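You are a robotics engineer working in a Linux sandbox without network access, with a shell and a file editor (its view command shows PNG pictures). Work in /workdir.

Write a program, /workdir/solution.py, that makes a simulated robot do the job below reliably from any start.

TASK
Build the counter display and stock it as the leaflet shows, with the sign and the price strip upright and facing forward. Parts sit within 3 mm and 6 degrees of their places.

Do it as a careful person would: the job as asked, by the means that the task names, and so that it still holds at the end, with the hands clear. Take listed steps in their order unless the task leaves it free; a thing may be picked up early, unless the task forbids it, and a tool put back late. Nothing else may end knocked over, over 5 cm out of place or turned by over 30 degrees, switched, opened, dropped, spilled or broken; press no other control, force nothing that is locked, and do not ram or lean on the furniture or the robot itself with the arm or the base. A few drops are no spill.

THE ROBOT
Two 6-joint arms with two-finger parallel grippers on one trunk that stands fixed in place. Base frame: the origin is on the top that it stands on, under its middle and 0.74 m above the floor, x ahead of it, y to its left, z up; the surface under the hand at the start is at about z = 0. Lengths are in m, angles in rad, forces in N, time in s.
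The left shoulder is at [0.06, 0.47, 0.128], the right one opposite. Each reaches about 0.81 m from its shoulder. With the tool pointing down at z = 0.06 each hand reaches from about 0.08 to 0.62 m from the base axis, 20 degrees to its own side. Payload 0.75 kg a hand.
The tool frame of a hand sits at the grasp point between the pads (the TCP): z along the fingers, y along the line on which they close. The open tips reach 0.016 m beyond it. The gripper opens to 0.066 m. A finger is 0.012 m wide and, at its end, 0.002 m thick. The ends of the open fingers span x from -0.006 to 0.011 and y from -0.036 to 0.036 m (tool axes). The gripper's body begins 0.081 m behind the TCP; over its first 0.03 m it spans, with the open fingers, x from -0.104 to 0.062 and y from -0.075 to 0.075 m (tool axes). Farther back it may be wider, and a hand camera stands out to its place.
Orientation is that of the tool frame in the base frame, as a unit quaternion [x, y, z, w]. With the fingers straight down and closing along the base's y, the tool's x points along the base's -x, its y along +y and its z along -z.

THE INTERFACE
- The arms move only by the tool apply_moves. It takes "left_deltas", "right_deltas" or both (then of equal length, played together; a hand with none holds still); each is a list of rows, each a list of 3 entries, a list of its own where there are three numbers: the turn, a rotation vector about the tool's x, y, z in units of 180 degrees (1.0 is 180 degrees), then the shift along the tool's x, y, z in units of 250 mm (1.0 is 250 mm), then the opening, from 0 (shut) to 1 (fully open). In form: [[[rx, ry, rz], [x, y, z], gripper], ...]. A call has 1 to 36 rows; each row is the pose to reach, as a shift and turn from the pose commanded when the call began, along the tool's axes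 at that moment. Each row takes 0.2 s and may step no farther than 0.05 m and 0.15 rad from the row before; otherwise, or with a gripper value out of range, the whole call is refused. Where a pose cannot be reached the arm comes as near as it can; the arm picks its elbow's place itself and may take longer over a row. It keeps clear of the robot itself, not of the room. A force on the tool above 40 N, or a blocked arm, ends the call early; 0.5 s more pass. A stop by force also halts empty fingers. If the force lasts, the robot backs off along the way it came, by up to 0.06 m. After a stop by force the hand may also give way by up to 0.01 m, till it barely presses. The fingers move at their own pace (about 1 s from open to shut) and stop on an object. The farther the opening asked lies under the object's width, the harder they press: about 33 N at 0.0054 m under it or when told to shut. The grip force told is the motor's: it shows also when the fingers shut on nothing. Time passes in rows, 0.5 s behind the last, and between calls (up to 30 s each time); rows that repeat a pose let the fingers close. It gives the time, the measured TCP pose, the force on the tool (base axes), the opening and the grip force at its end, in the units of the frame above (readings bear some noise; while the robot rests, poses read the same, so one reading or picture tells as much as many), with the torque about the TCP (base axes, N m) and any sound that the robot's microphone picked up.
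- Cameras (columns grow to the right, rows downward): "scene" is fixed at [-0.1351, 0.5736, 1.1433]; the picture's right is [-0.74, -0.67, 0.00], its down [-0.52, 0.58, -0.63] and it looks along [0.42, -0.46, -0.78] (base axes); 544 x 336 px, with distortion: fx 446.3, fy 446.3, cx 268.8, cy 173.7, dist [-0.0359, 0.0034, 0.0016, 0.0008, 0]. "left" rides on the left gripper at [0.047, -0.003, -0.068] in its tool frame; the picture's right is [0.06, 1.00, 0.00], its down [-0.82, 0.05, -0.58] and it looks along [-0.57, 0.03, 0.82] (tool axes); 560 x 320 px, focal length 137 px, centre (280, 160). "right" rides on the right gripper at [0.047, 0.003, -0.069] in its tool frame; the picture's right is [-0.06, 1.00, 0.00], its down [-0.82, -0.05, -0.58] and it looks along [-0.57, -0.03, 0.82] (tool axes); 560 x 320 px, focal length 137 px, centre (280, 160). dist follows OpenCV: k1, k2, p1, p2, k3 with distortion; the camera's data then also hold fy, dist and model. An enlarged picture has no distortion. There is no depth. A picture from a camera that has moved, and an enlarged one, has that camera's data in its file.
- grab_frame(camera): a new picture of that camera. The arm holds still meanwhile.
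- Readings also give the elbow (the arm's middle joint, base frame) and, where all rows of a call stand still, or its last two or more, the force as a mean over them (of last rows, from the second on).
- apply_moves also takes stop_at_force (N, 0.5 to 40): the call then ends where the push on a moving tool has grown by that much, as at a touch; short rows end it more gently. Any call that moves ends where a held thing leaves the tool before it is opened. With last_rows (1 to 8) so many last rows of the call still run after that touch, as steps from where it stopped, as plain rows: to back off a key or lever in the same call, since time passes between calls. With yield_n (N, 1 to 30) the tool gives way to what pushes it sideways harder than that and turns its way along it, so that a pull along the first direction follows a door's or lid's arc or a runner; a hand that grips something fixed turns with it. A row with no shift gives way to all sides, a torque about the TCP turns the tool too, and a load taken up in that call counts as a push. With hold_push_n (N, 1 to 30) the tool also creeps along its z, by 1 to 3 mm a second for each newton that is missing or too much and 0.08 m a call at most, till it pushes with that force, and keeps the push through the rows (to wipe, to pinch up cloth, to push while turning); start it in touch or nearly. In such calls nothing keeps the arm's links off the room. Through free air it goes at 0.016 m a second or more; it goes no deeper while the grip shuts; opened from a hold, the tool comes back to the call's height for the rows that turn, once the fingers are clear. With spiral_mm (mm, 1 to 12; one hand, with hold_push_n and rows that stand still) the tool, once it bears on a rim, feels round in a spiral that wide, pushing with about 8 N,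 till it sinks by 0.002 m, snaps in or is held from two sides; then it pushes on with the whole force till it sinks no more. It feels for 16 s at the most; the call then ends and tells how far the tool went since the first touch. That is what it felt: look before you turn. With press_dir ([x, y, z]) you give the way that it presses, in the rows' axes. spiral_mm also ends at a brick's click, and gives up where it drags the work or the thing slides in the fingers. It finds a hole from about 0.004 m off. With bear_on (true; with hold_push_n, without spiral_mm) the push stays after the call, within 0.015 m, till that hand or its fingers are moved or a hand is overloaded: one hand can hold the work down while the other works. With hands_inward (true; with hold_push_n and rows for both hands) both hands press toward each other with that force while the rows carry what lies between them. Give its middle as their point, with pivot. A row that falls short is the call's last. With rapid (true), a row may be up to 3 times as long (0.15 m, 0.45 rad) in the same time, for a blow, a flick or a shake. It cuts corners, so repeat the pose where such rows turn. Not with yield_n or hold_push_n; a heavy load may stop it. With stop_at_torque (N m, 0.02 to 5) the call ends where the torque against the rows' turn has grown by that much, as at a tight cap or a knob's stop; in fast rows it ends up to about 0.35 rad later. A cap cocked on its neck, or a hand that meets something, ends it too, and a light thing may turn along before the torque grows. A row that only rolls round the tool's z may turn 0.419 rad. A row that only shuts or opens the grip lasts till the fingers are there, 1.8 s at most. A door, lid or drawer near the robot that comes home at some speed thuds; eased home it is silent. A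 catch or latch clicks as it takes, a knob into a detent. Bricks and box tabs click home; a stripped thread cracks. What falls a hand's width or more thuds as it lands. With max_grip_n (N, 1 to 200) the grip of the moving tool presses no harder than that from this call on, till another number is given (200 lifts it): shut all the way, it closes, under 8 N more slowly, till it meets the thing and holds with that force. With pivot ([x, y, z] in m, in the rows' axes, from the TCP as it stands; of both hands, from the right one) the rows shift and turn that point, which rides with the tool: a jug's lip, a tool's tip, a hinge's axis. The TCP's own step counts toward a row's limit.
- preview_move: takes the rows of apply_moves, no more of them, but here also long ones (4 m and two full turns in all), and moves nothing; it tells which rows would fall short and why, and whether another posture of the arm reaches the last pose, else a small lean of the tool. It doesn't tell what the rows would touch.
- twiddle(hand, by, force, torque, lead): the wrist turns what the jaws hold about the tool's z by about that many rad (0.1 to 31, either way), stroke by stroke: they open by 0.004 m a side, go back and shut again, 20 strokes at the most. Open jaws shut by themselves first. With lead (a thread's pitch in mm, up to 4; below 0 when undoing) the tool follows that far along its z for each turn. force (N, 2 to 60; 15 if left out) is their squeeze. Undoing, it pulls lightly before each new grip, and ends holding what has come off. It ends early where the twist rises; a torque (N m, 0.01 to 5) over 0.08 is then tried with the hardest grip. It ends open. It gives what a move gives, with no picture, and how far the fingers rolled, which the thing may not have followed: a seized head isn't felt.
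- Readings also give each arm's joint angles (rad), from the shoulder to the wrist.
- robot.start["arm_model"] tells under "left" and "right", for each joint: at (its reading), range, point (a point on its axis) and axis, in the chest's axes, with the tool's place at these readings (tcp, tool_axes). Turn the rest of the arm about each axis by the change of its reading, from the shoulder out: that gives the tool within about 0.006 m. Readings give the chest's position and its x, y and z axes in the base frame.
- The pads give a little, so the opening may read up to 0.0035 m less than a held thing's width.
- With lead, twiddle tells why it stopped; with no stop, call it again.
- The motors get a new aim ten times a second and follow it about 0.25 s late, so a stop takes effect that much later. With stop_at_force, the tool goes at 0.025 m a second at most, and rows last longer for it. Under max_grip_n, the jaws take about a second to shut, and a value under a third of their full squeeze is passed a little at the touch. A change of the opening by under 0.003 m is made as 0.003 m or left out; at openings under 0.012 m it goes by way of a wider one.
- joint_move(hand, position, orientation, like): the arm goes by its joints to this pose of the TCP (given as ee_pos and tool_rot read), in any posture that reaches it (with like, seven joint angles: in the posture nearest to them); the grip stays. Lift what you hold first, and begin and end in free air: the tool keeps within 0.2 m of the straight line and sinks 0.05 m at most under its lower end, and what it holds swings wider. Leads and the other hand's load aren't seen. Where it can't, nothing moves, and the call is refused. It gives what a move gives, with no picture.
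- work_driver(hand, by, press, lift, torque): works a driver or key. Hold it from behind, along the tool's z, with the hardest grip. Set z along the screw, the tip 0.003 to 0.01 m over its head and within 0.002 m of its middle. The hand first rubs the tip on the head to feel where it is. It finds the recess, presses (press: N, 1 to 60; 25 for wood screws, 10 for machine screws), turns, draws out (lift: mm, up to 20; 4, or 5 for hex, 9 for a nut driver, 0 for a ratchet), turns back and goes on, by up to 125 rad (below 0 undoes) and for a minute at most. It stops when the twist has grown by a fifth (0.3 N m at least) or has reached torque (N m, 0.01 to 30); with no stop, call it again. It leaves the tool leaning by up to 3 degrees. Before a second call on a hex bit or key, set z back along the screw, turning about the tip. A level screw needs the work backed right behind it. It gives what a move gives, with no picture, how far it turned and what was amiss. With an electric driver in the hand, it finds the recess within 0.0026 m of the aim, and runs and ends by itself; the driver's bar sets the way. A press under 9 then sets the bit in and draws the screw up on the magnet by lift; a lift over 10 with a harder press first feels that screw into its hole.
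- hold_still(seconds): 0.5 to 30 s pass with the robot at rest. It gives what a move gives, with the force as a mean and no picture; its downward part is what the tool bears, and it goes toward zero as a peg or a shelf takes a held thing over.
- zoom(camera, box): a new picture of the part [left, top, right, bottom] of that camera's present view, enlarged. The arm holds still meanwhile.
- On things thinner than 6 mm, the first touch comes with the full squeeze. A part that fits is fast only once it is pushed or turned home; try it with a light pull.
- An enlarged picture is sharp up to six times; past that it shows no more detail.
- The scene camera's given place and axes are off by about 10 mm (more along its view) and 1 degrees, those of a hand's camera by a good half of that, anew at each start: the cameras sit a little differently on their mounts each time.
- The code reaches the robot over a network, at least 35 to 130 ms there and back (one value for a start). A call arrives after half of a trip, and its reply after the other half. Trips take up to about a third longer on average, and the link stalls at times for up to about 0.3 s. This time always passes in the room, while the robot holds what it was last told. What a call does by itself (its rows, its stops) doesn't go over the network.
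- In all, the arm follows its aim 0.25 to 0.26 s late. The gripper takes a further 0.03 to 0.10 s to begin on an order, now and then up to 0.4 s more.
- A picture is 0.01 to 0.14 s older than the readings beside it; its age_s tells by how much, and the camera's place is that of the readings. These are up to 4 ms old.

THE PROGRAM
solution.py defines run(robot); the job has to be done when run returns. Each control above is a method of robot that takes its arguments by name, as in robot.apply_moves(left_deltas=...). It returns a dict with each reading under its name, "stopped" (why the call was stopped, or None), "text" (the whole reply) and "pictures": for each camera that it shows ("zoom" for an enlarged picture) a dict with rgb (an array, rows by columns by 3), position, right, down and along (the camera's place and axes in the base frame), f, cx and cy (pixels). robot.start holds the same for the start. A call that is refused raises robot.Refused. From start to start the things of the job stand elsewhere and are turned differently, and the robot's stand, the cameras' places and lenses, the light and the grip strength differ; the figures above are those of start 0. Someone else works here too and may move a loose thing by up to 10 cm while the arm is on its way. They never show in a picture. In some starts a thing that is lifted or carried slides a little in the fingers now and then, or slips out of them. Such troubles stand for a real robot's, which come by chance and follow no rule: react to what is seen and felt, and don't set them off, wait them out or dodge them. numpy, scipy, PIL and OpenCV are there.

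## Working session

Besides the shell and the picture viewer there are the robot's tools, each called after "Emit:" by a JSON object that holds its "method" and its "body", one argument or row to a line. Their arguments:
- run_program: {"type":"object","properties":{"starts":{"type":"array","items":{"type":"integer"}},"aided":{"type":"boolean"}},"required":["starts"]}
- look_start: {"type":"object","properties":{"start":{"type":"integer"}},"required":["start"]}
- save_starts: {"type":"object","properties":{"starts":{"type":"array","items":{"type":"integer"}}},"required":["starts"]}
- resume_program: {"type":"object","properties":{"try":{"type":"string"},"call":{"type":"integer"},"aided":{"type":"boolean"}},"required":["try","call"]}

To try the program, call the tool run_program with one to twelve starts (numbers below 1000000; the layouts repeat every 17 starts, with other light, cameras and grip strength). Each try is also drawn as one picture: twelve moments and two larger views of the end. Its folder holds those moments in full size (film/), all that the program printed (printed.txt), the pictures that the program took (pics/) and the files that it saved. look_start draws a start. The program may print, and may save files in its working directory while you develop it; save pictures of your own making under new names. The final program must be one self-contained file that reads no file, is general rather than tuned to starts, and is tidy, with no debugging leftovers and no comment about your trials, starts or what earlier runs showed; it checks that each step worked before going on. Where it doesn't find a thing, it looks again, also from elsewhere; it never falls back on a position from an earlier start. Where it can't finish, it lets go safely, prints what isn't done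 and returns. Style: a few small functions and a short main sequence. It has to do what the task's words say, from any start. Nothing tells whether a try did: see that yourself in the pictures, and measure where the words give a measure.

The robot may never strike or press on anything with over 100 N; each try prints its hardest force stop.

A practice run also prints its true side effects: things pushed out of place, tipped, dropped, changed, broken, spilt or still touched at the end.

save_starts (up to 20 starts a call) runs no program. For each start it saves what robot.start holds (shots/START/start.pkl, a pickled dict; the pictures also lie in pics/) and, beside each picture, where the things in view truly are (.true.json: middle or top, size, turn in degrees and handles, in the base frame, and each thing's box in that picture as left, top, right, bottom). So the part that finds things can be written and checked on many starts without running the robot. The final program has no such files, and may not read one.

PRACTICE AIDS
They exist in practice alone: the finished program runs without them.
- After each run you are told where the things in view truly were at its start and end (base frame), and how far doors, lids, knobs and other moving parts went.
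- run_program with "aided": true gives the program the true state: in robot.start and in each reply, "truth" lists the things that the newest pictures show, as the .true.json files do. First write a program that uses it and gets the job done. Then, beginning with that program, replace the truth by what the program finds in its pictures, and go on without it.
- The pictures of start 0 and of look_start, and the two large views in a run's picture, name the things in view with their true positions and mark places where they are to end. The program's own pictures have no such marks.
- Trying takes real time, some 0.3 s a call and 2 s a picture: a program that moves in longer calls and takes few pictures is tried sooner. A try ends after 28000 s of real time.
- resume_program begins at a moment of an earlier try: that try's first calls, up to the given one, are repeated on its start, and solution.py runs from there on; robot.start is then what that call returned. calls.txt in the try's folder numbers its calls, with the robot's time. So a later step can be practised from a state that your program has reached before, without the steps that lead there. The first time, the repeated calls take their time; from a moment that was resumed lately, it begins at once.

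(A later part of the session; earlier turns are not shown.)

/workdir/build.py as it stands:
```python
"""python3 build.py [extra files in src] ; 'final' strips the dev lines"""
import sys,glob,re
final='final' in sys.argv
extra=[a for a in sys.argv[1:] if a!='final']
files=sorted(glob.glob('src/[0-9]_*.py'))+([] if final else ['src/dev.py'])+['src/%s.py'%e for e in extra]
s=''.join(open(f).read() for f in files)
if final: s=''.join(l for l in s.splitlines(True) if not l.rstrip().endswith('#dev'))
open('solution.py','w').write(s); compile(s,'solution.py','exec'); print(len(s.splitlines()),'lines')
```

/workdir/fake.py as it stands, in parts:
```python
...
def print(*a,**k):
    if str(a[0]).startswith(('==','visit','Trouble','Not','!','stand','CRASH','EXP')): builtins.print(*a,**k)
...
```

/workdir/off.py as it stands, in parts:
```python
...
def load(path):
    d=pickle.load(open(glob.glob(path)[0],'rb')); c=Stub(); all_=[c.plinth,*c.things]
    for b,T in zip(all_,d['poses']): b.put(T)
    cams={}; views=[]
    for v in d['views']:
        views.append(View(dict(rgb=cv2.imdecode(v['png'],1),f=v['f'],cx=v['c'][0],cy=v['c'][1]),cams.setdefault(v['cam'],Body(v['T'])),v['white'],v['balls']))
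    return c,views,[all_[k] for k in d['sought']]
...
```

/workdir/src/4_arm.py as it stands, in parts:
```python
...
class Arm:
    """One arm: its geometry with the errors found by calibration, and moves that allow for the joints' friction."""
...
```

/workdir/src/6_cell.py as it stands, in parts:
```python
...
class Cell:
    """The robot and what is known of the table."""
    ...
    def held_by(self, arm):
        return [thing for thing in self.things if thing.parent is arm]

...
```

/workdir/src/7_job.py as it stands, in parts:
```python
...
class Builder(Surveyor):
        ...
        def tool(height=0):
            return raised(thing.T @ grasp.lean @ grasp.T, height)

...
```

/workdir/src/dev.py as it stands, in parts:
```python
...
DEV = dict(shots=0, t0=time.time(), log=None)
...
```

```bash
cd /workdir; cat src/4_arm.py src/dev.py; cat off.py; cat tmp/t3.py; cat ed.py
```

```text
# ---------------------------------------------------------------- the arms

UPPER_ARM, FOREARM, HAND, OPEN = np.array([0.05955, 0, 0.3]), 0.3, 0.1997, 0.066
CAMERA_PLACE = np.array([47, 2.8, -68.5]) * MM
LIMITS = np.array([[-1.12, -1.7, 0.48, -2.95, 0.35, -2.95], [1.328, 1.12, 2.95, 2.95, 2.08, 2.95]])
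STOPS = np.r_[1.335, np.full(5, np.pi)]
# how far the joints' zeros, the arm's base and the camera's mount may be off
ERRORS = np.r_[np.full(6, 0.03), spread((40, 40, 6), (0.6, 0.6, 4)), spread((7, 7, 12), 0.6)]


def finger_balls():
    """Balls that fill one finger: x, y from its inner face, z, radius (mm)."""
    balls = []
    for z in (14.5, 11, 7, 2, -4, -11, -20, -31, -44, -60, -76):
        back = min(16 - z, 71)
        inner, outer, wide = 0.25 + 0.095 * back, 1.85 + 0.41 * back, 5 + 0.32 * back
        radius = max(1.2, (outer - inner) / 2)
        across = 2.7 - 0.04 * back + np.linspace(radius - wide, wide - radius, 4)
        balls += [(x, outer - radius, z, radius) for x in across]
    return np.array(balls) * MM


FINGER = finger_balls()
GRIPPER = MM * np.array([(x, y, -106, 31) for x in (-18, 10) for y in (-54, -18, 18, 54)] + [
    (52, 0, -86, 24), (30, 0, -112, 28), (-96, 0, -123, 42), (-58, 0, -123, 36), (0, 0, -150, 48), (0, 0, -190, 48)])


def hand_balls(T, width):
    fingers = [(FINGER + [0, width / 2, 0, 0]) * [1, sign, 1, 1] for sign in (1, -1)]
    balls = np.vstack([*fingers, GRIPPER])
    return np.c_[apply(T, balls[:, :3]), balls[:, 3]]


def from_shoulder(q, sign=1):
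    """The tool's pose in this posture, with the shoulder as the origin."""
    swing = rz(sign * q[0])
    forearm = swing @ ry(q[1] + q[2])
    R = forearm @ rz(sign * q[3]) @ ry(q[4]) @ rz(sign * q[5])
    return pose(swing @ ry(q[1]) @ UPPER_ARM + FOREARM * forearm[:, 2] + HAND * R[:, 2], R)


def cramped(q):
    """By how much the hand comes too near to its own arm's foot or upper arm."""
    if q[2] < 2.2:
        return -1
    hand = hand_balls(from_shoulder(np.r_[0, q[1:]]), OPEN)
    to_foot = norm(np.maximum(0, np.c_[norm(hand[:, :2], axis=1) - 0.086, hand[:, 2] + 0.057]), axis=1)
    to_arm = cdist(hand[:, :3], np.outer(np.linspace(0, 0.13, 5), ry(q[1])[:, 2])).min(1)
    return (hand[:, 3] + np.maximum(0.038 - to_foot, 0.064 - to_arm)).max()


def allowed(q, slack=0):
    in_range = (q > LIMITS[0] - slack) & (q < np.minimum(LIMITS[1] + slack, STOPS))
    return in_range.all() and cramped(q) < 0.2 * slack


def camera_pose(picture):
    U, _, V = np.linalg.svd(np.stack([picture['right'], picture['down'], picture['along']], 1))
    return pose(picture['position'], U @ V)


class Arm:
    """One arm: its geometry with the errors found by calibration, and moves that allow for the joints' friction."""

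    def __init__(self, robot, name):
        self.robot, self.name, self.sign = robot, name, 1 if name == 'right' else -1
        model, picture = robot.start['arm_model'][name], robot.start['pictures'][name]
        self.shoulder = np.array(model['point'][1]) + [0, 0, robot.start['chest position'][2]]
        tool, camera = self.forward(np.delete(model['at'], 2)), camera_pose(picture)
        self.mount = pose(CAMERA_PLACE * [1, self.sign, 1], tool[:3, :3].T @ camera[:3, :3])
        self.camera_shift = tool @ self.mount @ inv(camera)
        self.white, self.focal = table_colour(picture['rgb'][:160]), picture['f']
        self.lag = np.array([[-2, 2, -2, -3, -2, -2], [2, 38, 13, 4, 4, 4]]) * 1e-3
        self.sightings, self.opening, self.in_step, self.base = [], OPEN, False, Body(None)
        self.set_errors(np.zeros(18))
        self.read(robot.start)
        self.aim = self.q.copy()

    def set_errors(self, errors):
        self.errors, self.offsets = errors, errors[:6]
        self.base.local, self.eye = twist(errors[6:12]), self.mount @ twist(errors[12:])

    def forward(self, q):
        return pose(self.shoulder) @ from_shoulder(q, self.sign)

    def tool(self, q):
        return self.base.T @ self.forward(q + self.offsets)

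    @property
    def T(self):
        return self.tool(self.q)

    def joints(self, T):
        """The joint readings at which the tool truly has this pose; the elbow straightens if it is too far."""
        T = inv(self.base.T) @ T
        wrist, upper = T[:3, 3] - HAND * T[:3, 2] - self.shoulder, norm(UPPER_ARM)
        swing, crook = np.arctan2(wrist[1], wrist[0]), np.arctan2(UPPER_ARM[0], UPPER_ARM[2])
        bend = np.arccos(np.clip((wrist @ wrist - upper ** 2 - FOREARM ** 2) / (2 * upper * FOREARM), -1, 1))
        lift = np.arctan2(norm(wrist[:2]), wrist[2]) - np.arctan2(np.sin(bend), upper / FOREARM + np.cos(bend))
        M = (rz(swing) @ ry(lift + bend)).T @ T[:3, :3]
        return np.array([self.sign * swing, lift - crook, bend + crook, self.sign * np.arctan2(M[1, 2], M[0, 2]),
                         np.arccos(np.clip(M[2, 2], -1, 1)), self.sign * np.arctan2(M[2, 1], -M[2, 0])]) - self.offsets

    def balls(self, q, width):
        """Balls that fill the hand and the links in this posture."""
        T, upper = self.tool(q), rz(self.sign * q[0]) @ ry(q[1]) @ UPPER_ARM
        shoulder, elbow = apply(self.base.T, [self.shoulder, self.shoulder + upper])
        links = np.vstack([np.linspace(T[:3, 3] - HAND * T[:3, 2], elbow, 7), np.linspace(elbow, shoulder, 6)[1:4]])
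        return np.vstack([hand_balls(T, width), np.c_[links, np.full(len(links), 0.048)]])

    def refined(self, q, T, turn_error):
        """The rounded joint readings, made finer by a tool pose that was read with them."""
        def gap(q):
            return untwist(inv(T) @ self.forward(q)) / spread(0.1, turn_error)
        J = np.stack([(gap(q + 1e-6 * e) - gap(q)) / 1e-6 for e in np.eye(6)], 1)
        return q - np.linalg.solve(J.T @ J + np.eye(6) / 5e-4 ** 2, J.T @ gap(q))

    def read(self, reply):
        T = pose(reply[self.name + '_ee_pos'], Rotation.from_quat(reply[self.name + '_tool_rot']).as_matrix())
        self.q = self.refined(np.delete(reply[self.name + '_joint angles'], 2), T, 0.06)
        self.width = reply[self.name + '_grip_width']

    def read_camera(self, picture):
        self.q = self.refined(self.q, self.camera_shift @ camera_pose(picture) @ inv(self.mount), 0.012)

    def trail(self, q):
        """By how much the joints trail their aim, going up and going down; the shoulder's grows with the reach."""
        reach = norm((self.forward(q) @ [0, 0, -HAND / 2, 1])[:2] - self.shoulder[:2])
        return self.lag + np.outer([0.02, 0.075], np.eye(6)[1]) * (reach - 0.5)

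    def get_in_step(self):
        """Makes the robot's commanded pose the one that is reckoned with here (in free air only)."""
        T = self.forward(self.aim)
        place, turn = T[:3, 3].tolist(), Rotation.from_matrix(T[:3, :3]).as_quat().tolist()
        with contextlib.suppress(self.robot.Refused):
            self.read(self.robot.joint_move(hand=self.name, position=place, orientation=turn,
                                            like=np.insert(self.aim, 2, 0).tolist()))
            self.in_step = True

    def rows(self, a, b):
        x = untwist(inv(self.forward(a)) @ self.forward(b))
        return int(max(norm(x[:3]) / 0.044, norm(x[3:]) / 0.13)) + 1

    def send(self, aims, **options):
        """Aims at these postures in turn, with more between them where a step would be too long."""
        aims = np.minimum(aims, STOPS)
        aims = [q for a, b in zip([self.aim, *aims], aims) for q in np.linspace(a, b, self.rows(a, b) + 1)[1:]]
        for first in range(0, len(aims), 36):
            part, back = aims[first:first + 36], inv(self.forward(self.aim))
            steps = [untwist(back @ self.forward(q)) for q in part]
            rows = [[(x[3:] / np.pi).tolist(), (x[:3] / 0.25).tolist(), self.opening / OPEN] for x in steps]
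            try:
                reply = self.robot.apply_moves(**{self.name + '_deltas': rows}, **options)
            except self.robot.Refused as refusal:
                raise Trouble(f'a move of the {self.name} arm was refused: {refusal}')
            self.read(reply)
            DEV['force'] = reply.get(self.name + '_gripper_force')  #dev
            self.aim = part[-1]
            if reply['stopped'] or 'out of reach' in reply['text']:
                self.aim, self.in_step = self.q - self.trail(self.q).mean(0), False
                print('!', [v for k, v in reply.items() if 'reach' in k], self.q, part[-1])  #dev
                why = reply['stopped'] or 'out of reach'
                raise (Slip if 'left the tool' in why else Trouble)(f'the {self.name} arm was stopped: {why}')

    def follow(self, path, free=True):
        """Goes through these joint readings, aiming past each by what the joints trail; learns that in free air.
        Where a joint turns back, its slack is first taken up gently."""
        aims, at, aim, way, run = [], self.q, self.aim, np.zeros(6), np.zeros(6)
        for q in path:
            moves, sign = np.abs(q - at) > 6e-4, np.sign(q - at)
            run = np.where(moves, run * (sign == way) + np.abs(q - at), run)
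            trail = np.where(sign > 0, *self.trail(q))
            taut = np.where(moves, at - trail, aim)
            aims += list(np.linspace(aim, taut, int(np.abs(taut - aim).max() / 0.015) + 1)[1:])
            aim = np.where(moves, q - trail, aim)
            at, way = np.where(moves, q, at), np.where(moves, sign, way)
            aims.append(aim)
        self.send(aims + aims[-1:])
        DEV.setdefault('moves', []).append(dict(arm=self.name, q=self.q, aim=self.aim, way=way, run=run, want=path[-1], path=np.array(path), free=free, held=self.opening == 0))  #dev
        for j in np.flatnonzero(run > 0.008) if free else ():
            back = int(way[j] < 0)
            self.lag[back, j] += (0.5 if j in (1, 2) else 0.2) * (self.q[j] - self.aim[j] - self.trail(self.q)[back, j])

    def line(self, A, B, step=0.02):
        x = untwist(inv(A) @ B)
        count = int(max(norm(x[:3]) / step, norm(x[3:]) / 0.08)) + 1
        return [self.joints(A @ twist(x * (k + 1) / count)) for k in range(count)]

    def swing(self, a, b, step=0.028):
        """The straight way between two postures, in even steps of the tool."""
        share = np.linspace(0, 1, 13)
        tools = [self.forward(a + (b - a) * s) for s in share]
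        moves = [untwist(inv(A) @ B) for A, B in zip(tools, tools[1:])]
        length = np.cumsum([0] + [max(norm(x[:3]) / step, norm(x[3:]) / 0.09, 1e-6) for x in moves])
        return [a + (b - a) * s for s in np.interp(np.linspace(0, length[-1], int(length[-1]) + 2)[1:], length, share)]

    def go(self, T, step=0.02, free=True):
        self.follow(self.line(self.T, T, step), free)

    def settle(self, T):
        """Makes up for what the tool has stayed behind; tells whether it is near enough then."""
        for tolerance in (1.5, 2, 2, 2.5, 3, 3.5, 4, 4.5):
            if norm((self.T - T)[:3, 3]) > tolerance * MM:
                self.go(T)
        return norm((self.T - T)[:3, 3]) < 5 * MM

    def jaws(self, opening, force=200):
        self.opening = float(np.clip(opening, 0, OPEN))
        self.send([self.aim], max_grip_n=force)

    def rise(self, height):
        """Goes straight up, as far as the joints allow."""
        way = self.line(self.T, raised(self.T, height), 0.01)
        path = list(itertools.takewhile(lambda q: allowed(q, 0.022), way))
        if path:
            self.follow(path)

    def calibrate(self, camera, covariance):
        """Adds a sighting of the camera's pose, and fits the joints' offsets, the arm's base and the camera's mount
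        to all of them but one that is far off."""
        def misses(errors):
            self.set_errors(errors)
            seen = [weight @ untwist(inv(self.tool(q) @ self.eye) @ T) for q, T, weight in self.sightings]
            return np.concatenate([errors / ERRORS, *seen])

        weight = np.linalg.cholesky(inv(covariance + np.diag(spread(0.4, 0.12) ** 2))).T
        self.sightings.append((self.q, camera, weight))
        solution = least_squares(misses, self.errors, x_scale=ERRORS, loss='soft_l1', f_scale=2)
        off = norm(misses(solution.x)[18:].reshape(-1, 6), axis=1)
        print('  off', off.round(1))  #dev
        if len(off) > 5 and off.max() > 12:
            del self.sightings[off.argmax()]


import pickle, builtins, time, traceback
np.set_printoptions(precision=3, suppress=True, linewidth=200)
DEV = dict(shots=0, t0=time.time(), log=None)
def print(*a, **k):
    if DEV['log']: builtins.print('%4d' % (time.time() - DEV['t0']), *a, **k, file=DEV['log'], flush=True)
    if not DEV['log']: builtins.print(*a, **k)
    elif str(a[0]).startswith(('Not', 'Trouble', 'CRASH')):
        DEV['said'] = DEV.get('said', 0) + 1
        if DEV['said'] <= 5: builtins.print(' '.join(map(str, a))[-160:])
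        if str(a[0]) == 'CRASH' and DEV['said'] > 3: raise SystemExit
def dev_gap(A, B):
    x = untwist(inv(A) @ B)
    return '[%.1f %.1f %.1f | %.1f %.1f %.1f]' % (*(x[:3] / MM), *(x[3:] / DEG))
def dev_draw(cell, view, sought, reach=1):
    im = cv2.resize(np.ascontiguousarray(view.rgb[..., ::-1]), None, fx=2, fy=2, interpolation=cv2.INTER_CUBIC)
    for body in sought:
        index, uv, *_ = view.outline(body, cell.bodies())
        for u in uv: cv2.circle(im, (int(2 * u[0]), int(2 * u[1])), 2, (0, 0, 255), -1)
        _, _, pixels, normal = view.edges(body, cell.bodies(), reach * MM)
        for u in pixels: cv2.circle(im, (int(2 * u[0]), int(2 * u[1])), 1, (0, 255, 0) , -1)
    return im
def dev_views(views):
    return [dict(png=cv2.imencode('.png', v.rgb)[1], f=v.f, c=v.centre, T=v.camera.T, cam=id(v.camera), white=v.white, balls=v.balls) for v in views]
def dev_show(cell, views, sought, tag='fit', **more):
    every = (cell.plinth, *cell.things)
    pickle.dump(dict(views=dev_views(views), poses=[b.T if b.local is not None else None for b in every], sought=[every.index(b) for b in sought],
                     done=[t.done for t in cell.things], fixtures={k: b.T for k, b in cell.fixtures.items()}, **more), open('%03d%s.pkl' % (DEV['shots'], tag), 'wb'))
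    print('      #%03d%s' % (DEV['shots'], tag)); DEV['shots'] += 1
def dev_survey(cell, views):
    dev_show(cell, views, [], 'survey', truth=cell.robot.start.get('truth'), base=[a.base.T for a in cell.arms], errors=[a.errors for a in cell.arms])
def dev_located(cell, views):
    for t in cell.things:
        if not t.done: print('  at', t.name, (apply(inv(cell.plinth.T) @ t.T, t.shape.centre).round(3), 'up %.2f' % t.T[2, 2]) if t.found else 'NOT FOUND')
    print('  leaflet', (inv(cell.plinth.T) @ cell.fixtures['leaflet'].T)[:2, 3].round(3))
def dev_trouble(cell):
    r = cell.robot.grab_frame(camera='scene')
    for t in r.get('truth', ()): print('   truth', t['name'], t['centre'], t['yaw'], t['tilt'], t['foot_top_z'])
def dev_truth(cell, truth):
    names = {'right side': 'stepped side', 'left side': 'stepped side', 'white board': 'white step board', 'green board': 'green step board', 'price strip': 'yellow price strip', 'sign': 'blue header sign', 'spray': 'sealed spray'}
    pool = sorted(truth, key=lambda t: t['centre'][0] if t['name'] == 'stepped side' else 0.3 * t['centre'][0] - t['centre'][1])
    P = [t for t in pool if t['name'] == 'display plinth'][0]
    W = cell.plinth.T @ inv(pose((*P['centre'][:2], 0), rz((P['yaw'] + 90) * DEG)))
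    out = {}
    for thing in cell.things:
        name = names.get(thing.name, thing.name.replace(' jar', ' balm jar'))
        t = next((t for t in pool if t['name'] == name), None)
        if t is None: continue
        pool.remove(t)
        T = pose((*t['centre'][:2], round(t['foot_top_z'][0], 3) if t['foot_top_z'][0] < 0.002 else 0.004), rz((t['yaw'] + 90) * DEG))
        if 'side' in name: T = T @ pose((0.004, 0, 0))
        out[thing] = W @ T
    return out
def dev_sign(cell):
    seen = {}
    for truth in DEV.get('truth', []):
        for t in truth:
            if t['name'] == 'stepped side': seen['RL'[int(t['centre'][1] > cell.plinth.T[1, 3])]] = t
            elif t['name'] in ('blue header sign', 'display plinth'): seen[t['name'][0]] = t
    if 'b' in seen and seen['b']['centre'][2] > 0.12:
        print('true', {k: (*t['centre'][:2], t['yaw']) for k, t in sorted(seen.items())}, 'est', dev_gap(cell.plinth.T @ cell.sign.seat, cell.sign.T))
dev_run = run
def run(robot):
    DEV['log'] = open('log.txt', 'w')
    try: dev_run(robot)
    except Exception: print('CRASH', traceback.format_exc()[-900:])
    finally: pickle.dump(DEV.get('moves'), open('dev.pkl', 'wb'))
"""offline helpers: exec(open('off.py').read())"""
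import glob,json,time
from mont import mont
exec(open('solution.py').read())
class Stub:
    def __init__(s): s.plinth=Body(None,PLINTH); s.things=parts_of_display()
    bodies=Cell.bodies
def load(path):
    d=pickle.load(open(glob.glob(path)[0],'rb')); c=Stub(); all_=[c.plinth,*c.things]
    for b,T in zip(all_,d['poses']): b.put(T)
    cams={}; views=[]
    for v in d['views']:
        views.append(View(dict(rgb=cv2.imdecode(v['png'],1),f=v['f'],cx=v['c'][0],cy=v['c'][1]),cams.setdefault(v['cam'],Body(v['T'])),v['white'],v['balls']))
    return c,views,[all_[k] for k in d['sought']]
def rectify(v,F,ur,vr,res,grid=0.005):
    us=np.arange(ur[0],ur[1],res); vs=np.arange(vr[1],vr[0],-res)
    X=apply(F,np.stack(np.broadcast_arrays(us[None,:],0,vs[:,None]),-1)); uv=(v.project(X)[0]-0.5).astype(np.float32)
    im=cv2.remap(v.rgb,uv[...,0],uv[...,1],cv2.INTER_CUBIC)[...,::-1].copy(); g=im.copy()
    for u in np.arange(np.ceil(ur[0]/grid)*grid,ur[1],grid):
        x=int(round((u-ur[0])/res)); cv2.line(g,(x,0),(x,len(vs)),(255,0,0),1); cv2.putText(im,'%d'%round(u*1000),(x+2,12),0,0.4,(0,0,255),1)
    for w in np.arange(np.ceil(vr[0]/grid)*grid,vr[1],grid):
        y=int(round((vr[1]-w)/res)); cv2.line(g,(0,y),(len(us),y),(255,0,0),1); cv2.putText(im,'%d'%round(w*1000),(2,y-2),0,0.4,(0,0,255),1)
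    return cv2.addWeighted(im,0.75,g,0.25,0)
def load_survey(path):
    d=pickle.load(open(glob.glob(path)[0],'rb')); c,views,_=load(path)
    for t in c.things: t.put(None)
    c.truth=d['truth']; c.bases=d['base']
    P=[t for t in c.truth if t['name']=='display plinth'][0]
    c.W=c.plinth.T @ inv(pose((*P['centre'][:2], 0), rz((P['yaw'] + 90) * DEG)))
    return c,views
def load_job(path, fixtures_from=None):
    """a Builder in the state of a saved fit (no robot)"""
    run=path.split('/')[1]; n=int(run.split('start')[1])
    class R: pass
    r=R(); r.start=pickle.load(open('shots/%d/start.pkl'%(n%17),'rb')); job=Builder(r); job.unseen=False
    s=pickle.load(open('runs/%s/000survey.pkl'%run,'rb')); d=pickle.load(open(glob.glob(path)[0],'rb'))
    for a,e in zip(job.arms,s['errors']): a.set_errors(e)
    for b,T in zip([job.plinth,*job.things],d['poses']): b.put(T); b.found=T is not None
    for t,done in zip(job.things,d['done']): t.done=done
    shapes={'leaflet':LEAFLET,'next':NEIGHBOURS,'leaflet end':LEAFLET,'far leaflet':LEAFLET,'pole':POLE,'left':ARM_BASE,'right':ARM_BASE,'rack':RACK}
    job.fixtures={k:Body(T,shapes[k]) for k,T in d['fixtures'].items()}
    return job
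exec(open('off.py').read())
job=load_job('runs/028_start117/029fit.pkl'); arm=job.arms[1]
print(arm.tool(np.array([0.923,0.01,1.58,0.042,1.532,-0.581])))
for r in sorted(glob.glob('runs/028_*')):
    job=load_job(r+'/004*.pkl'); out=[]
    for m in pickle.load(open(r+'/dev.pkl','rb')):
        if m.get('held') and len(m['path'])>8:
            a=job.arms[m['arm']=='right']; Ts=np.array([a.tool(q) for q in m['path']])
            if norm(Ts[0,:2,3]-Ts[-1,:2,3])>0.08: out.append('%d'%(1e3*Ts[:,2,3].max()))
    print(r[-3:],*out)
def edit(p,*pairs):
    s=open('src/'+p).read()
    for a,b in pairs:
        if isinstance(a,tuple):
            i=s.index(a[0]); j=s.index(a[1],i) if a[1] else len(s); s=s[:i]+b+s[j:]
        else:
            assert s.count(a)==1,(p,a,s.count(a))
            s=s.replace(a,b)
    open('src/'+p,'w').write(s)
```

```bash
cd /workdir; cp -r src old/src_9; cat fake.py; cat src/exp_drop.py; nproc
```

```text
"""offline kinematic dry run: python3 fake.py start..."""
import sys,json,time,pickle
exec(open('solution.py').read())
class Fake:
    class Refused(Exception): pass
    def __init__(s,n):
        s.start=pickle.load(open(f'shots/{n}/start.pkl','rb')); s.calls=0; s.rows=0
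        tr={}
        for c in ('scene','left','right'):
            for t in json.load(open(f'shots/{n}/pics/000_{c}.true.json'))['things']: tr[t['name'],tuple(t['centre'])]=t
        s.start['truth']=list(tr.values()); s.A={h:Arm(s,h) for h in ('left','right')}; s.w={h:0.066 for h in s.A}; s.cmd={h:a.q.copy() for h,a in s.A.items()}
    def reply(s):
        r=dict(s.start); r['text']=''
        for h,a in s.A.items():
            q=s.cmd[h]; T=a.forward(q); r[h+'_ee_pos']=T[:3,3]; r[h+'_tool_rot']=Rotation.from_matrix(T[:3,:3]).as_quat(); r[h+'_joint angles']=np.insert(q,2,0); r[h+'_grip_width']=s.w[h]
        return r
    def apply_moves(s,**k):
        s.calls+=1
        for h,a in s.A.items():
            if h+'_deltas' in k:
                T=a.forward(s.cmd[h]); last=np.eye(4); s.rows+=len(k[h+'_deltas'])
                for r,x,g in k[h+'_deltas']:
                    D=twist(np.r_[np.array(x)*.25,np.array(r)*np.pi]); d=untwist(inv(last)@D); last=D
                    assert norm(d[:3])<0.05 and norm(d[3:])<0.15,d
                s.cmd[h]=a.joints(T@D); s.w[h]=g*0.066 if g>0 else s.held
        return s.reply()
    def joint_move(s,hand,like,**k): s.cmd[hand]=np.delete(like,2); return s.reply()
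    def hold_still(s,seconds): return s.reply()
    def grab_frame(s,camera):
        if camera=='scene': return {}
        a=s.A[camera]; T=a.forward(s.cmd[camera])@a.mount
        return {'pictures':{camera:dict(s.start['pictures'][camera],position=T[:3,3],right=T[:3,0],down=T[:3,1],along=T[:3,2])}}
    def zoom(s,camera,box): return {'pictures':{'zoom':s.grab_frame(camera)['pictures'][camera]}}
def fit(views,free,sought,bodies,reaches=()): return {b:1.0 for b in sought},np.eye(6*len(free))*1e-8
def dev_show(*a,**k): pass
CUR={}
def search(shape,rests,views):
    job=CUR['job']; tr=job.robot.start['truth']
    if shape is PLINTH:
        P=[t for t in tr if t['name']=='display plinth'][0]; return [(pose((*P['centre'][:2],0)),1.0)]
    if shape is LEAFLET: return [(None,0)]
    return [(T,1.0) for t,T in dev_truth(job,tr).items() if t.shape is shape]
_init=Builder.__init__
def init(self,robot):
    _init(self,robot); CUR['job']=self
    for a in self.arms: a.trail=lambda q: np.zeros((2,6))
Builder.__init__=init
_pick=Builder.pick
def pick(self,thing,arm,grasp,turn): self.robot.held=grasp.width-0.0012; return _pick(self,thing,arm,grasp,turn)
Builder.pick=pick
def print(*a,**k):
    if str(a[0]).startswith(('==','visit','Trouble','Not','!','stand','CRASH','EXP')): builtins.print(*a,**k)
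for n in sys.argv[1:]:
    f=Fake(int(n)); t=time.time(); builtins.print('START',n)
    DEV['exp']=n=='1'; dev_run(f)
    builtins.print('calls',f.calls,'rows',f.rows,'cpu %.0f'%(time.time()-t))


SIG = {(0.3221, 0.1482, 0.3679, -0.199): 0, (0.3756, 0.1846, 0.3163, -0.159): 1, (0.3411, 0.0983, 0.3678, -0.1989): 2, (0.3418, 0.2415, 0.2886, -0.0295): 3, (0.3229, 0.1445, 0.3782, -0.1799): 4, (0.3411, 0.0972, 0.3288, -0.1306): 5, (0.3022, 0.186, 0.264, -0.1201): 6, (0.3518, 0.2266, 0.3441, -0.0829): 7, (0.3334, 0.3378, 0.2888, -0.026): 8, (0.3348, 0.1163, 0.3347, -0.1158): 9, (0.3369, 0.1087, 0.3718, -0.1918): 10, (0.4074, 0.3209, 0.2874, -0.0376): 11, (0.3292, 0.1315, 0.3243, -0.1439): 12, (0.2777, 0.0854, 0.3122, -0.1682): 13, (0.4047, 0.2692, 0.3474, -0.0697): 14, (0.3317, 0.1246, 0.317, -0.1592): 15, (0.3615, 0.2858, 0.346, -0.0755): 16}
# start: list of (thing index, kind, which pick of it)
MISHAPS = {2: [(6, 'tip', 0), (12, 'tip', 0)], 3: [(7, 'tip', 0), (5, 'shift', 0)], 5: [(8, 'tip', 0), (10, 'tip', 0)], 7: [(9, 'tip', 0), (5, 'shift', 0)],
           8: [(0, 'drop', 0), (6, 'drop', 0)], 11: [(4, 'drop', 0), (7, 'drop', 0)], 14: [(1, 'drop', 0), (8, 'drop', 0), (2, 'drop', 0)],
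           16: [(5, 'drop', 0), (9, 'drop', 0)], 6: [(0, 'drop', 1), (5, 'shift', 0)], 1: [(0, 'drop', 1), (6, 'tip', 0)]}
_grip0, _place0, _seat0 = Builder.grip, Builder.place, Builder.seat_of
def exp_grip(self, thing, arm, grasp, turn):
    _grip0(self, thing, arm, grasp, turn)
    k = self.things.index(thing); n = DEV.setdefault('picks', {}).get(k, 0); DEV['picks'][k] = n + 1
    for kind in [m[1] for m in DEV['mishaps'] if m[0] == k and m[2] == n and m[1] != 'shift']:
        print('EXP', kind, thing.name)
        arm.go(raised(arm.T, 0.022), 0.01)
        if kind == 'tip':
            options = [arm.T @ pose(PINCH) @ pose(turn=ry(a * DEG)) @ pose(-PINCH) for a in (60, -60)]
            T = min(options, key=lambda T: T[2, 2] + 5 * (not allowed(arm.joints(T))))
            arm.go(T, 0.01)
        arm.jaws(grasp.width + (20 if kind == 'tip' else 3) * MM)
        arm.rise(0.05 if kind == 'tip' else 0.012)
        arm.jaws(0)
        thing.lose()
        raise Slip('EXP slip, width %.4f' % arm.width)
def exp_place(self, thing, stop, turn):
    shift = (self.things.index(thing), 'shift', 0)
    if shift in DEV['mishaps']:
        DEV['mishaps'].remove(shift); print('EXP shift')
        Builder.seat_of = lambda s, t: pose((0, 0.004 * (t is thing), 0)) @ _seat0(s, t)
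    try: _place0(self, thing, stop, turn)
    finally: Builder.seat_of = _seat0
Builder.grip, Builder.place = exp_grip, exp_place
_run0 = run
def run(robot):
    me = np.r_[robot.start['left_ee_pos'][:2], robot.start['right_ee_pos'][:2]]
    n = SIG[min(SIG, key=lambda s: norm(me - s))]
    DEV['mishaps'] = list(MISHAPS.get(n, []))
    _run0(robot)
2
```

```bash
cd /workdir; cat > src/exp_height.py <<'EOF'


_follow0, _travel0 = Arm.follow, Cell.travel
def exp_travel(self, arm, T):
    held, got, t0 = self.held_by(arm), [], time.time()
    def follow(a, path, free=True):
        got.extend(path); return _follow0(a, path, free)
    Arm.follow = follow
    try: _travel0(self, arm, T)
    finally: Arm.follow = _follow0
    if held:
        P = np.array([arm.tool(q)[:3, 3] for q in got])
        DEV.setdefault('H', []).append((held[0].name, P[:, 2].max(), P[:, 2].mean(), max(P[0, 2], P[-1, 2]), norm(np.diff(P, axis=0), axis=1).sum(), len(got), time.time() - t0))
Cell.travel = exp_travel
import atexit
def report():
    H = DEV.get('H', [])
    for key in ('side', 'board', 'strip', 'sign', 'spray', 'jar'):
        A = np.array([h[1:] for h in H if key in h[0]])
        if len(A): builtins.print('REP', key, len(A), 'mean(top, mean, ends, length, steps, cpu)', A.mean(0).round(3), 'max top', A[:, 0].max().round(3))
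atexit.register(report)
EOF
python3 build.py exp_height; (time python3 fake.py 0 3 6 9 12 15) 2>&1 | grep -E 'REP|real|Trouble|CRASH|Not'
```

```text
1666 lines
Still running in the background as job /tmp/bash_jobs.1000/d84f610d877b (pid 11778).
```

```bash
cat /tmp/bash_jobs.1000/d84f610d877b/stdout
```

```text
1666 lines
Trouble: the red jar has not been found
Trouble: neither arm can take the spray to its place
Trouble: neither arm can take the spray to its place
Trouble: neither arm can take the spray to its place
Trouble: neither arm can take the spray to its place
Trouble: neither arm can take the spray to its place
Trouble: neither arm can take the spray to its place
Not done: the spray is not in its place.
REP side 17 mean(top, mean, ends, length, steps, cpu) [ 0.138  0.128  0.112  0.238 17.706  0.105] max top 0.196
REP board 13 mean(top, mean, ends, length, steps, cpu) [ 0.193  0.153  0.116  0.428 24.     0.534] max top 0.236
REP strip 6 mean(top, mean, ends, length, steps, cpu) [ 0.19   0.148  0.089  0.421 19.5    0.344] max top 0.217
REP sign 6 mean(top, mean, ends, length, steps, cpu) [ 0.296  0.236  0.257  0.382 16.5    0.127] max top 0.336
REP spray 26 mean(top, mean, ends, length, steps, cpu) [ 0.232  0.176  0.146  0.433 46.692  1.77 ] max top 0.343
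REP jar 27 mean(top, mean, ends, length, steps, cpu) [ 0.207  0.16   0.107  0.493 50.852  2.365] max top 0.343
real	14m54.367s
```

```bash
cd /workdir; python3 - <<'EOF'
import json
for n in range(17):
    tr={}
    for c in ('scene','left','right'):
        for t in json.load(open(f'shots/{n}/pics/000_{c}.true.json'))['things']: tr[t['name'],tuple(t['centre'])]=t
    names=[k[0] for k in tr]
    print(n,'sprays',names.count('sealed spray'),'jars',sum('jar' in x for x in names),'all',len(names), [tuple(round(v,2) for v in k[1][:2]) for k in tr if k[0]=='sealed spray'])
EOF
(OMP_NUM_THREADS=1 timeout 570 python3 -u fake.py 3 6 9 > tmp/fa.txt 2>&1 &) ; OMP_NUM_THREADS=1 timeout 560 python3 -u fake.py 12 15 0 > tmp/fb.txt 2>&1; grep -E 'START|Trouble|Not|calls' tmp/fa.txt tmp/fb.txt
```

```text
0 sprays 4 jars 3 all 15 [(0.6, -0.05), (0.51, -0.12), (0.46, -0.55), (0.18, -0.19)]
1 sprays 4 jars 4 all 16 [(0.47, -0.44), (0.52, -0.03), (0.49, -0.37), (0.37, -0.52)]
2 sprays 4 jars 4 all 16 [(0.56, -0.01), (0.43, -0.4), (0.15, -0.04), (0.48, 0.04)]
3 sprays 4 jars 4 all 16 [(0.4, 0.18), (0.15, -0.14), (0.38, -0.39), (0.17, -0.21)]
4 sprays 4 jars 4 all 16 [(0.46, -0.32), (0.16, -0.17), (0.47, -0.37), (0.48, -0.43)]
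5 sprays 4 jars 4 all 16 [(0.1, 0.02), (0.45, -0.07), (0.49, 0.04), (0.59, 0.05)]
6 sprays 4 jars 4 all 16 [(0.47, 0.02), (0.54, -0.1), (0.36, -0.35), (0.36, -0.44)]
7 sprays 4 jars 4 all 16 [(0.58, 0.05), (0.44, -0.23), (0.16, -0.03), (0.46, -0.29)]
8 sprays 4 jars 4 all 16 [(0.57, 0.06), (0.45, 0.14), (0.42, -0.13), (0.45, -0.34)]
9 sprays 4 jars 4 all 16 [(0.23, 0.11), (0.25, -0.2), (0.58, -0.05), (0.49, -0.27)]
10 sprays 4 jars 4 all 16 [(0.45, 0.06), (0.52, -0.05), (0.18, -0.05), (0.42, -0.23)]
11 sprays 4 jars 4 all 16 [(0.38, -0.21), (0.51, 0.17), (0.47, 0.1), (0.43, -0.24)]
12 sprays 4 jars 4 all 16 [(0.5, 0.01), (0.56, 0.03), (0.44, -0.01), (0.23, -0.41)]
13 sprays 4 jars 4 all 16 [(0.57, 0.04), (0.44, -0.23), (0.46, 0.1), (0.4, -0.41)]
14 sprays 4 jars 4 all 16 [(0.32, -0.17), (0.51, 0.11), (0.51, 0.04), (0.46, -0.23)]
15 sprays 4 jars 4 all 16 [(0.49, 0.03), (0.15, -0.26), (0.39, -0.35), (0.44, -0.12)]
16 sprays 4 jars 4 all 16 [(0.5, 0.05), (0.44, -0.06), (0.4, -0.19), (0.38, -0.09)]
tmp/fa.txt:START 3
tmp/fa.txt:calls 312 rows 3474 cpu 113
tmp/fa.txt:START 6
tmp/fa.txt:Trouble: neither arm can take the spray to its place
tmp/fb.txt:START 12
tmp/fb.txt:calls 319 rows 3711 cpu 100
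tmp/fb.txt:START 15
tmp/fb.txt:calls 326 rows 3840 cpu 75
tmp/fb.txt:START 0
tmp/fb.txt:Trouble: the red jar has not been found
tmp/fb.txt:calls 336 rows 4214 cpu 76
```

```bash
cd /workdir; cat tmp/fa.txt | sed -n '/START 6/,$p'; grep -h -E '==' runs/025_start108/log.txt runs/*_start57/log.txt runs/*_start74/log.txt | cut -c1-120 | head -60
```

```text
START 6
== purple jar right 0.16 direct 0.16 tilt -20 [ 0.  0. 25.] None
== teal jar right 1.71 direct inf tilt -20 [ 0.  0. 25.] [0.172 0.052 0.   ]
== orange jar right 0.37 direct 0.37 tilt -30 [ 0.  0. 25.] None
== red jar left 0.28 direct 0.28 tilt -30 [ 0.  0. 25.] None
== spray right 0.33 direct 0.33 tilt -30 [ 0.  0. 28.] None
== spray right 0.33 direct 0.33 tilt -30 [ 0.  0. 28.] None
== spray left 0.29 direct 0.29 tilt -30 [ 0.  0. 28.] None
== right side left 1.95 direct inf tilt -15 [ 8.  0. 60.] [0.331 0.085 0.006]
== right side right 0.91 direct 0.91 tilt -35 [16.  0. 48.] None
== left side left 0.0 direct 0.0 tilt 0 [ 8.  0. 60.] None
== white board right 0.32 direct 0.32 tilt 0 [ 0.  0. 10.] None
== green board right 2.07 direct 2.07 tilt -5 [ 0.  0. 13.] None
== price strip left 1.51 direct 1.51 tilt 0 [ 0.  0. 34.] None
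== sign left 0.28 direct 0.28 tilt -40 [ 0.  0. 76.] None
== spray left 0.29 direct 0.29 tilt -30 [ 0.  0. 28.] None
Trouble: neither arm can take the spray to its place
 241 == purple jar right 0.16 direct 0.16 tilt -20 [ 0.  0. 25.] None
 246 == teal jar right 0.29 direct 0.29 tilt -30 [ 0.  0. 25.] None
 252 == orange jar right 0.35 direct 0.35 tilt -30 [ 0.  0. 25.] None
 255 == red jar left 0.24 direct 0.24 tilt -30 [ 0.  0. 25.] None
 260 == spray right 0.33 direct 0.33 tilt -30 [ 0.  0. 28.] None
 265 == spray right 0.33 direct 0.33 tilt -30 [ 0.  0. 28.] None
 336 == spray right 2.28 direct 4.73 tilt 40 [ 0.  0. 28.] [ 0.103 -0.309  0.   ]
 398 == spray left 0.21 direct 0.21 tilt -30 [ 0.  0. 28.] None
 400 == right side left 2.0 direct inf tilt -15 [ 8.  0. 60.] [0.319 0.065 0.006]
 464 == right side right 0.97 direct 0.97 tilt -35 [16.  0. 48.] None
 564 == left side left 0.0 direct 0.0 tilt 0 [ 8.  0. 60.] None
 636 == white board right 0.27 direct 0.27 tilt 0 [ 0.  0. 10.] None
 712 == green board right 2.06 direct 2.06 tilt -10 [ 0.  0. 13.] None
 799 == price strip left 1.09 direct 1.09 tilt 0 [ 0.  0. 34.] None
 865 == sign left 0.28 direct 0.28 tilt -40 [ 0.  0. 76.] None
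 935 == spray left 0.21 direct 0.21 tilt -30 [ 0.  0. 28.] None
1045 == spray right 0.27 direct 0.27 tilt -30 [ 0.  0. 28.] None
1151 == spray right 0.28 direct 0.28 tilt -30 [ 0.  0. 28.] None
1260 == spray right 0.28 direct 0.28 tilt -30 [ 0.  0. 28.] None
1365 == red jar right 0.17 direct 0.17 tilt -20 [ 0.  0. 25.] None
1492 == red jar right 0.51 direct 0.51 tilt -20 [ 0.  0. 25.] None
1581 == orange jar right 0.23 direct 0.23 tilt -30 [ 0.  0. 25.] None
1667 == teal jar right 0.21 direct 0.21 tilt -30 [ 0.  0. 25.] None
1754 == purple jar right 0.16 direct 0.16 tilt -30 [ 0.  0. 25.] None
 181 == purple jar right 0.16 direct 0.16 tilt -20 [ 0.  0. 25.] None
 185 == teal jar right 0.29 direct 0.29 tilt -30 [ 0.  0. 25.] None
 190 == orange jar right 0.36 direct 0.36 tilt -30 [ 0.  0. 25.] None
 193 == red jar left 0.24 direct 0.24 tilt -30 [ 0.  0. 25.] None
 197 == spray right 0.33 direct 0.33 tilt -30 [ 0.  0. 28.] None
 202 == spray right 0.33 direct 0.33 tilt -30 [ 0.  0. 28.] None
 248 == spray right 2.01 direct 4.81 tilt 40 [ 0.  0. 28.] [ 0.129 -0.336 -0.   ]
 283 == spray left 0.21 direct 0.21 tilt -30 [ 0.  0. 28.] None
 284 == right side left 2.35 direct inf tilt -15 [ 8.  0. 60.] [0.339 0.053 0.006]
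 321 == right side right 1.32 direct 1.32 tilt -35 [14.  0. 36.] None
 421 == purple jar right 0.16 direct 0.16 tilt -20 [ 0.  0. 25.] None
 422 == teal jar right 0.29 direct 0.29 tilt -30 [ 0.  0. 25.] None
 423 == orange jar right 0.35 direct 0.35 tilt -30 [ 0.  0. 25.] None
 424 == red jar left 0.3 direct 0.3 tilt -30 [ 0.  0. 25.] None
 425 == spray right 0.33 direct 0.33 tilt -30 [ 0.  0. 28.] None
 426 == spray right 0.33 direct 0.33 tilt -30 [ 0.  0. 28.] None
 427 == spray right 0.33 direct 0.33 tilt -30 [ 0.  0. 28.] None
 429 == spray left 0.21 direct 0.21 tilt -30 [ 0.  0. 28.] None
 517 == purple jar right 0.16 direct 0.16 tilt -20 [ 0.  0. 25.] None
 519 == teal jar right 0.29 direct 0.29 tilt -30 [ 0.  0. 25.] None
 521 == orange jar right 0.35 direct 0.35 tilt -30 [ 0.  0. 25.] None
 523 == red jar left 0.3 direct 0.3 tilt -30 [ 0.  0. 25.] None
 525 == spray right 0.33 direct 0.33 tilt -30 [ 0.  0. 28.] None
 526 == spray right 0.33 direct 0.33 tilt -30 [ 0.  0. 28.] None
 527 == spray right 0.33 direct 0.33 tilt -30 [ 0.  0. 28.] None
 527 == spray left 0.21 direct 0.21 tilt -30 [ 0.  0. 28.] None
 631 == purple jar right 0.16 direct 0.16 tilt -20 [ 0.  0. 25.] None
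 632 == teal jar right 0.29 direct 0.29 tilt -30 [ 0.  0. 25.] None
 633 == orange jar right 0.36 direct 0.36 tilt -30 [ 0.  0. 25.] None
 635 == red jar left 0.31 direct 0.31 tilt -30 [ 0.  0. 25.] None
 637 == spray right 0.33 direct 0.33 tilt -30 [ 0.  0. 28.] None
 639 == spray right 0.33 direct 0.33 tilt -30 [ 0.  0. 28.] None
 640 == spray right 0.33 direct 0.33 tilt -30 [ 0.  0. 28.] None
 641 == spray left 0.21 direct 0.21 tilt -30 [ 0.  0. 28.] None
 743 == purple jar right 0.16 direct 0.16 tilt -20 [ 0.  0. 25.] None
 744 == teal jar right 0.29 direct 0.29 tilt -30 [ 0.  0. 25.] None
```

Emit:
{"method": "look_start", "body": {
  "start": 6
}}

```text
t: 0.0
left_ee_pos: [0.3022, 0.186, 0.3017]
left_tool_rot: [0.0, 1.0, 0.004, -0.002]
left_ft_force: [0.7, 0.1, 0.5]
left_torque: [0.03, 0.01, 0.0]
left_grip_width: 0.0659
left_gripper_force: 0.0
left_joint angles: [0.864, 0.089, 0.0, 1.215, 0.0, 1.848, 0.864]
left_elbow: [0.1161, 0.405, 0.4221]
right_ee_pos: [0.264, -0.1201, 0.2161]
right_tool_rot: [-0.001, 1.0, -0.004, -0.003]
right_ft_force: [-0.5, 0.5, -0.8]
right_torque: [-0.02, -0.01, 0.01]
right_grip_width: 0.0659
right_gripper_force: 0.0
right_joint angles: [1.042, 0.162, 0.0, 1.403, 0.002, 1.587, 1.04]
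right_elbow: [0.1141, -0.377, 0.4138]
chest position: [0.0001, -0.0001, 0.1279]
chest axes: [[1.0, 0.0, 0.0], [0.0, 1.0, 0.0], [0.0, 0.0, 1.0]]
pictures: runs/029_start6/pics/000_scene.png, runs/029_start6/pics/000_right.png, runs/029_start6/pics/000_left.png
```

View /workdir/runs/029_start6/pics/000_scene.png

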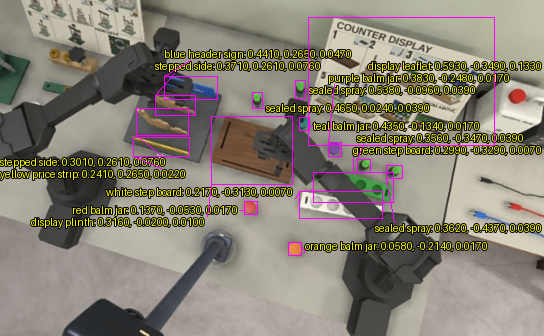

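```bash
cd /workdir; python3 - <<'EOF'
import json
n=6; tr={}
for c in ('scene','left','right'):
    for t in json.load(open(f'shots/{n}/pics/000_{c}.true.json'))['things']: tr[t['name'],tuple(t['centre'])]=t
for k,t in tr.items(): print(k,t['yaw'])
EOF
grep -E '  at |leaflet' runs/025_start108/log.txt | head -16
```

```text
('stepped side', (0.301, 0.261, 0.076)) 0.0
('stepped side', (0.371, 0.261, 0.076)) 0.0
('blue header sign', (0.441, 0.265, 0.047)) -90.0
('yellow price strip', (0.241, 0.265, 0.022)) -90.0
('white step board', (0.217, -0.313, 0.007)) -84.0
('green step board', (0.299, -0.329, 0.007)) -91.0
('red balm jar', (0.137, -0.053, 0.017)) 162.0
('sealed spray', (0.465, 0.024, 0.039)) -104.0
('orange balm jar', (0.058, -0.214, 0.017)) -100.0
('sealed spray', (0.538, -0.096, 0.039)) 143.0
('teal balm jar', (0.435, -0.134, 0.017)) 154.0
('sealed spray', (0.356, -0.347, 0.039)) -4.0
('purple balm jar', (0.383, -0.248, 0.017)) -169.0
('sealed spray', (0.362, -0.437, 0.039)) 20.0
('display plinth', (0.316, -0.02, 0.01)) -90.0
('display leaflet', (0.593, -0.349, 0.133)) -91.0
 238   at right side (array([-0.015,  0.282,  0.076]), 'up 1.00')
 238   at left side (array([0.055, 0.282, 0.077]), 'up 1.00')
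 238   at white board (array([-0.099, -0.294,  0.007]), 'up 1.00')
 238   at green board (array([-0.018, -0.31 ,  0.007]), 'up 1.00')
 238   at price strip (array([-0.074,  0.286,  0.023]), 'up 1.00')
 238   at sign (array([0.126, 0.286, 0.047]), 'up 1.00')
 238   at spray (array([0.149, 0.044, 0.039]), 'up 1.00')
 238   at spray (array([ 0.223, -0.077,  0.039]), 'up 1.00')
 238   at spray (array([ 0.04 , -0.328,  0.039]), 'up 1.00')
 238   at spray (array([ 0.046, -0.418,  0.039]), 'up 1.00')
 238   at red jar (array([-0.18 , -0.033,  0.017]), 'up 1.00')
 238   at orange jar (array([-0.259, -0.194,  0.016]), 'up 1.00')
 238   at teal jar (array([ 0.12 , -0.115,  0.017]), 'up 1.00')
 238   at purple jar (array([ 0.067, -0.229,  0.017]), 'up 1.00')
 238   leaflet [ 0.177 -0.328]
1491   at red jar (array([-0.18 , -0.04 ,  0.016]), 'up 1.00')
```

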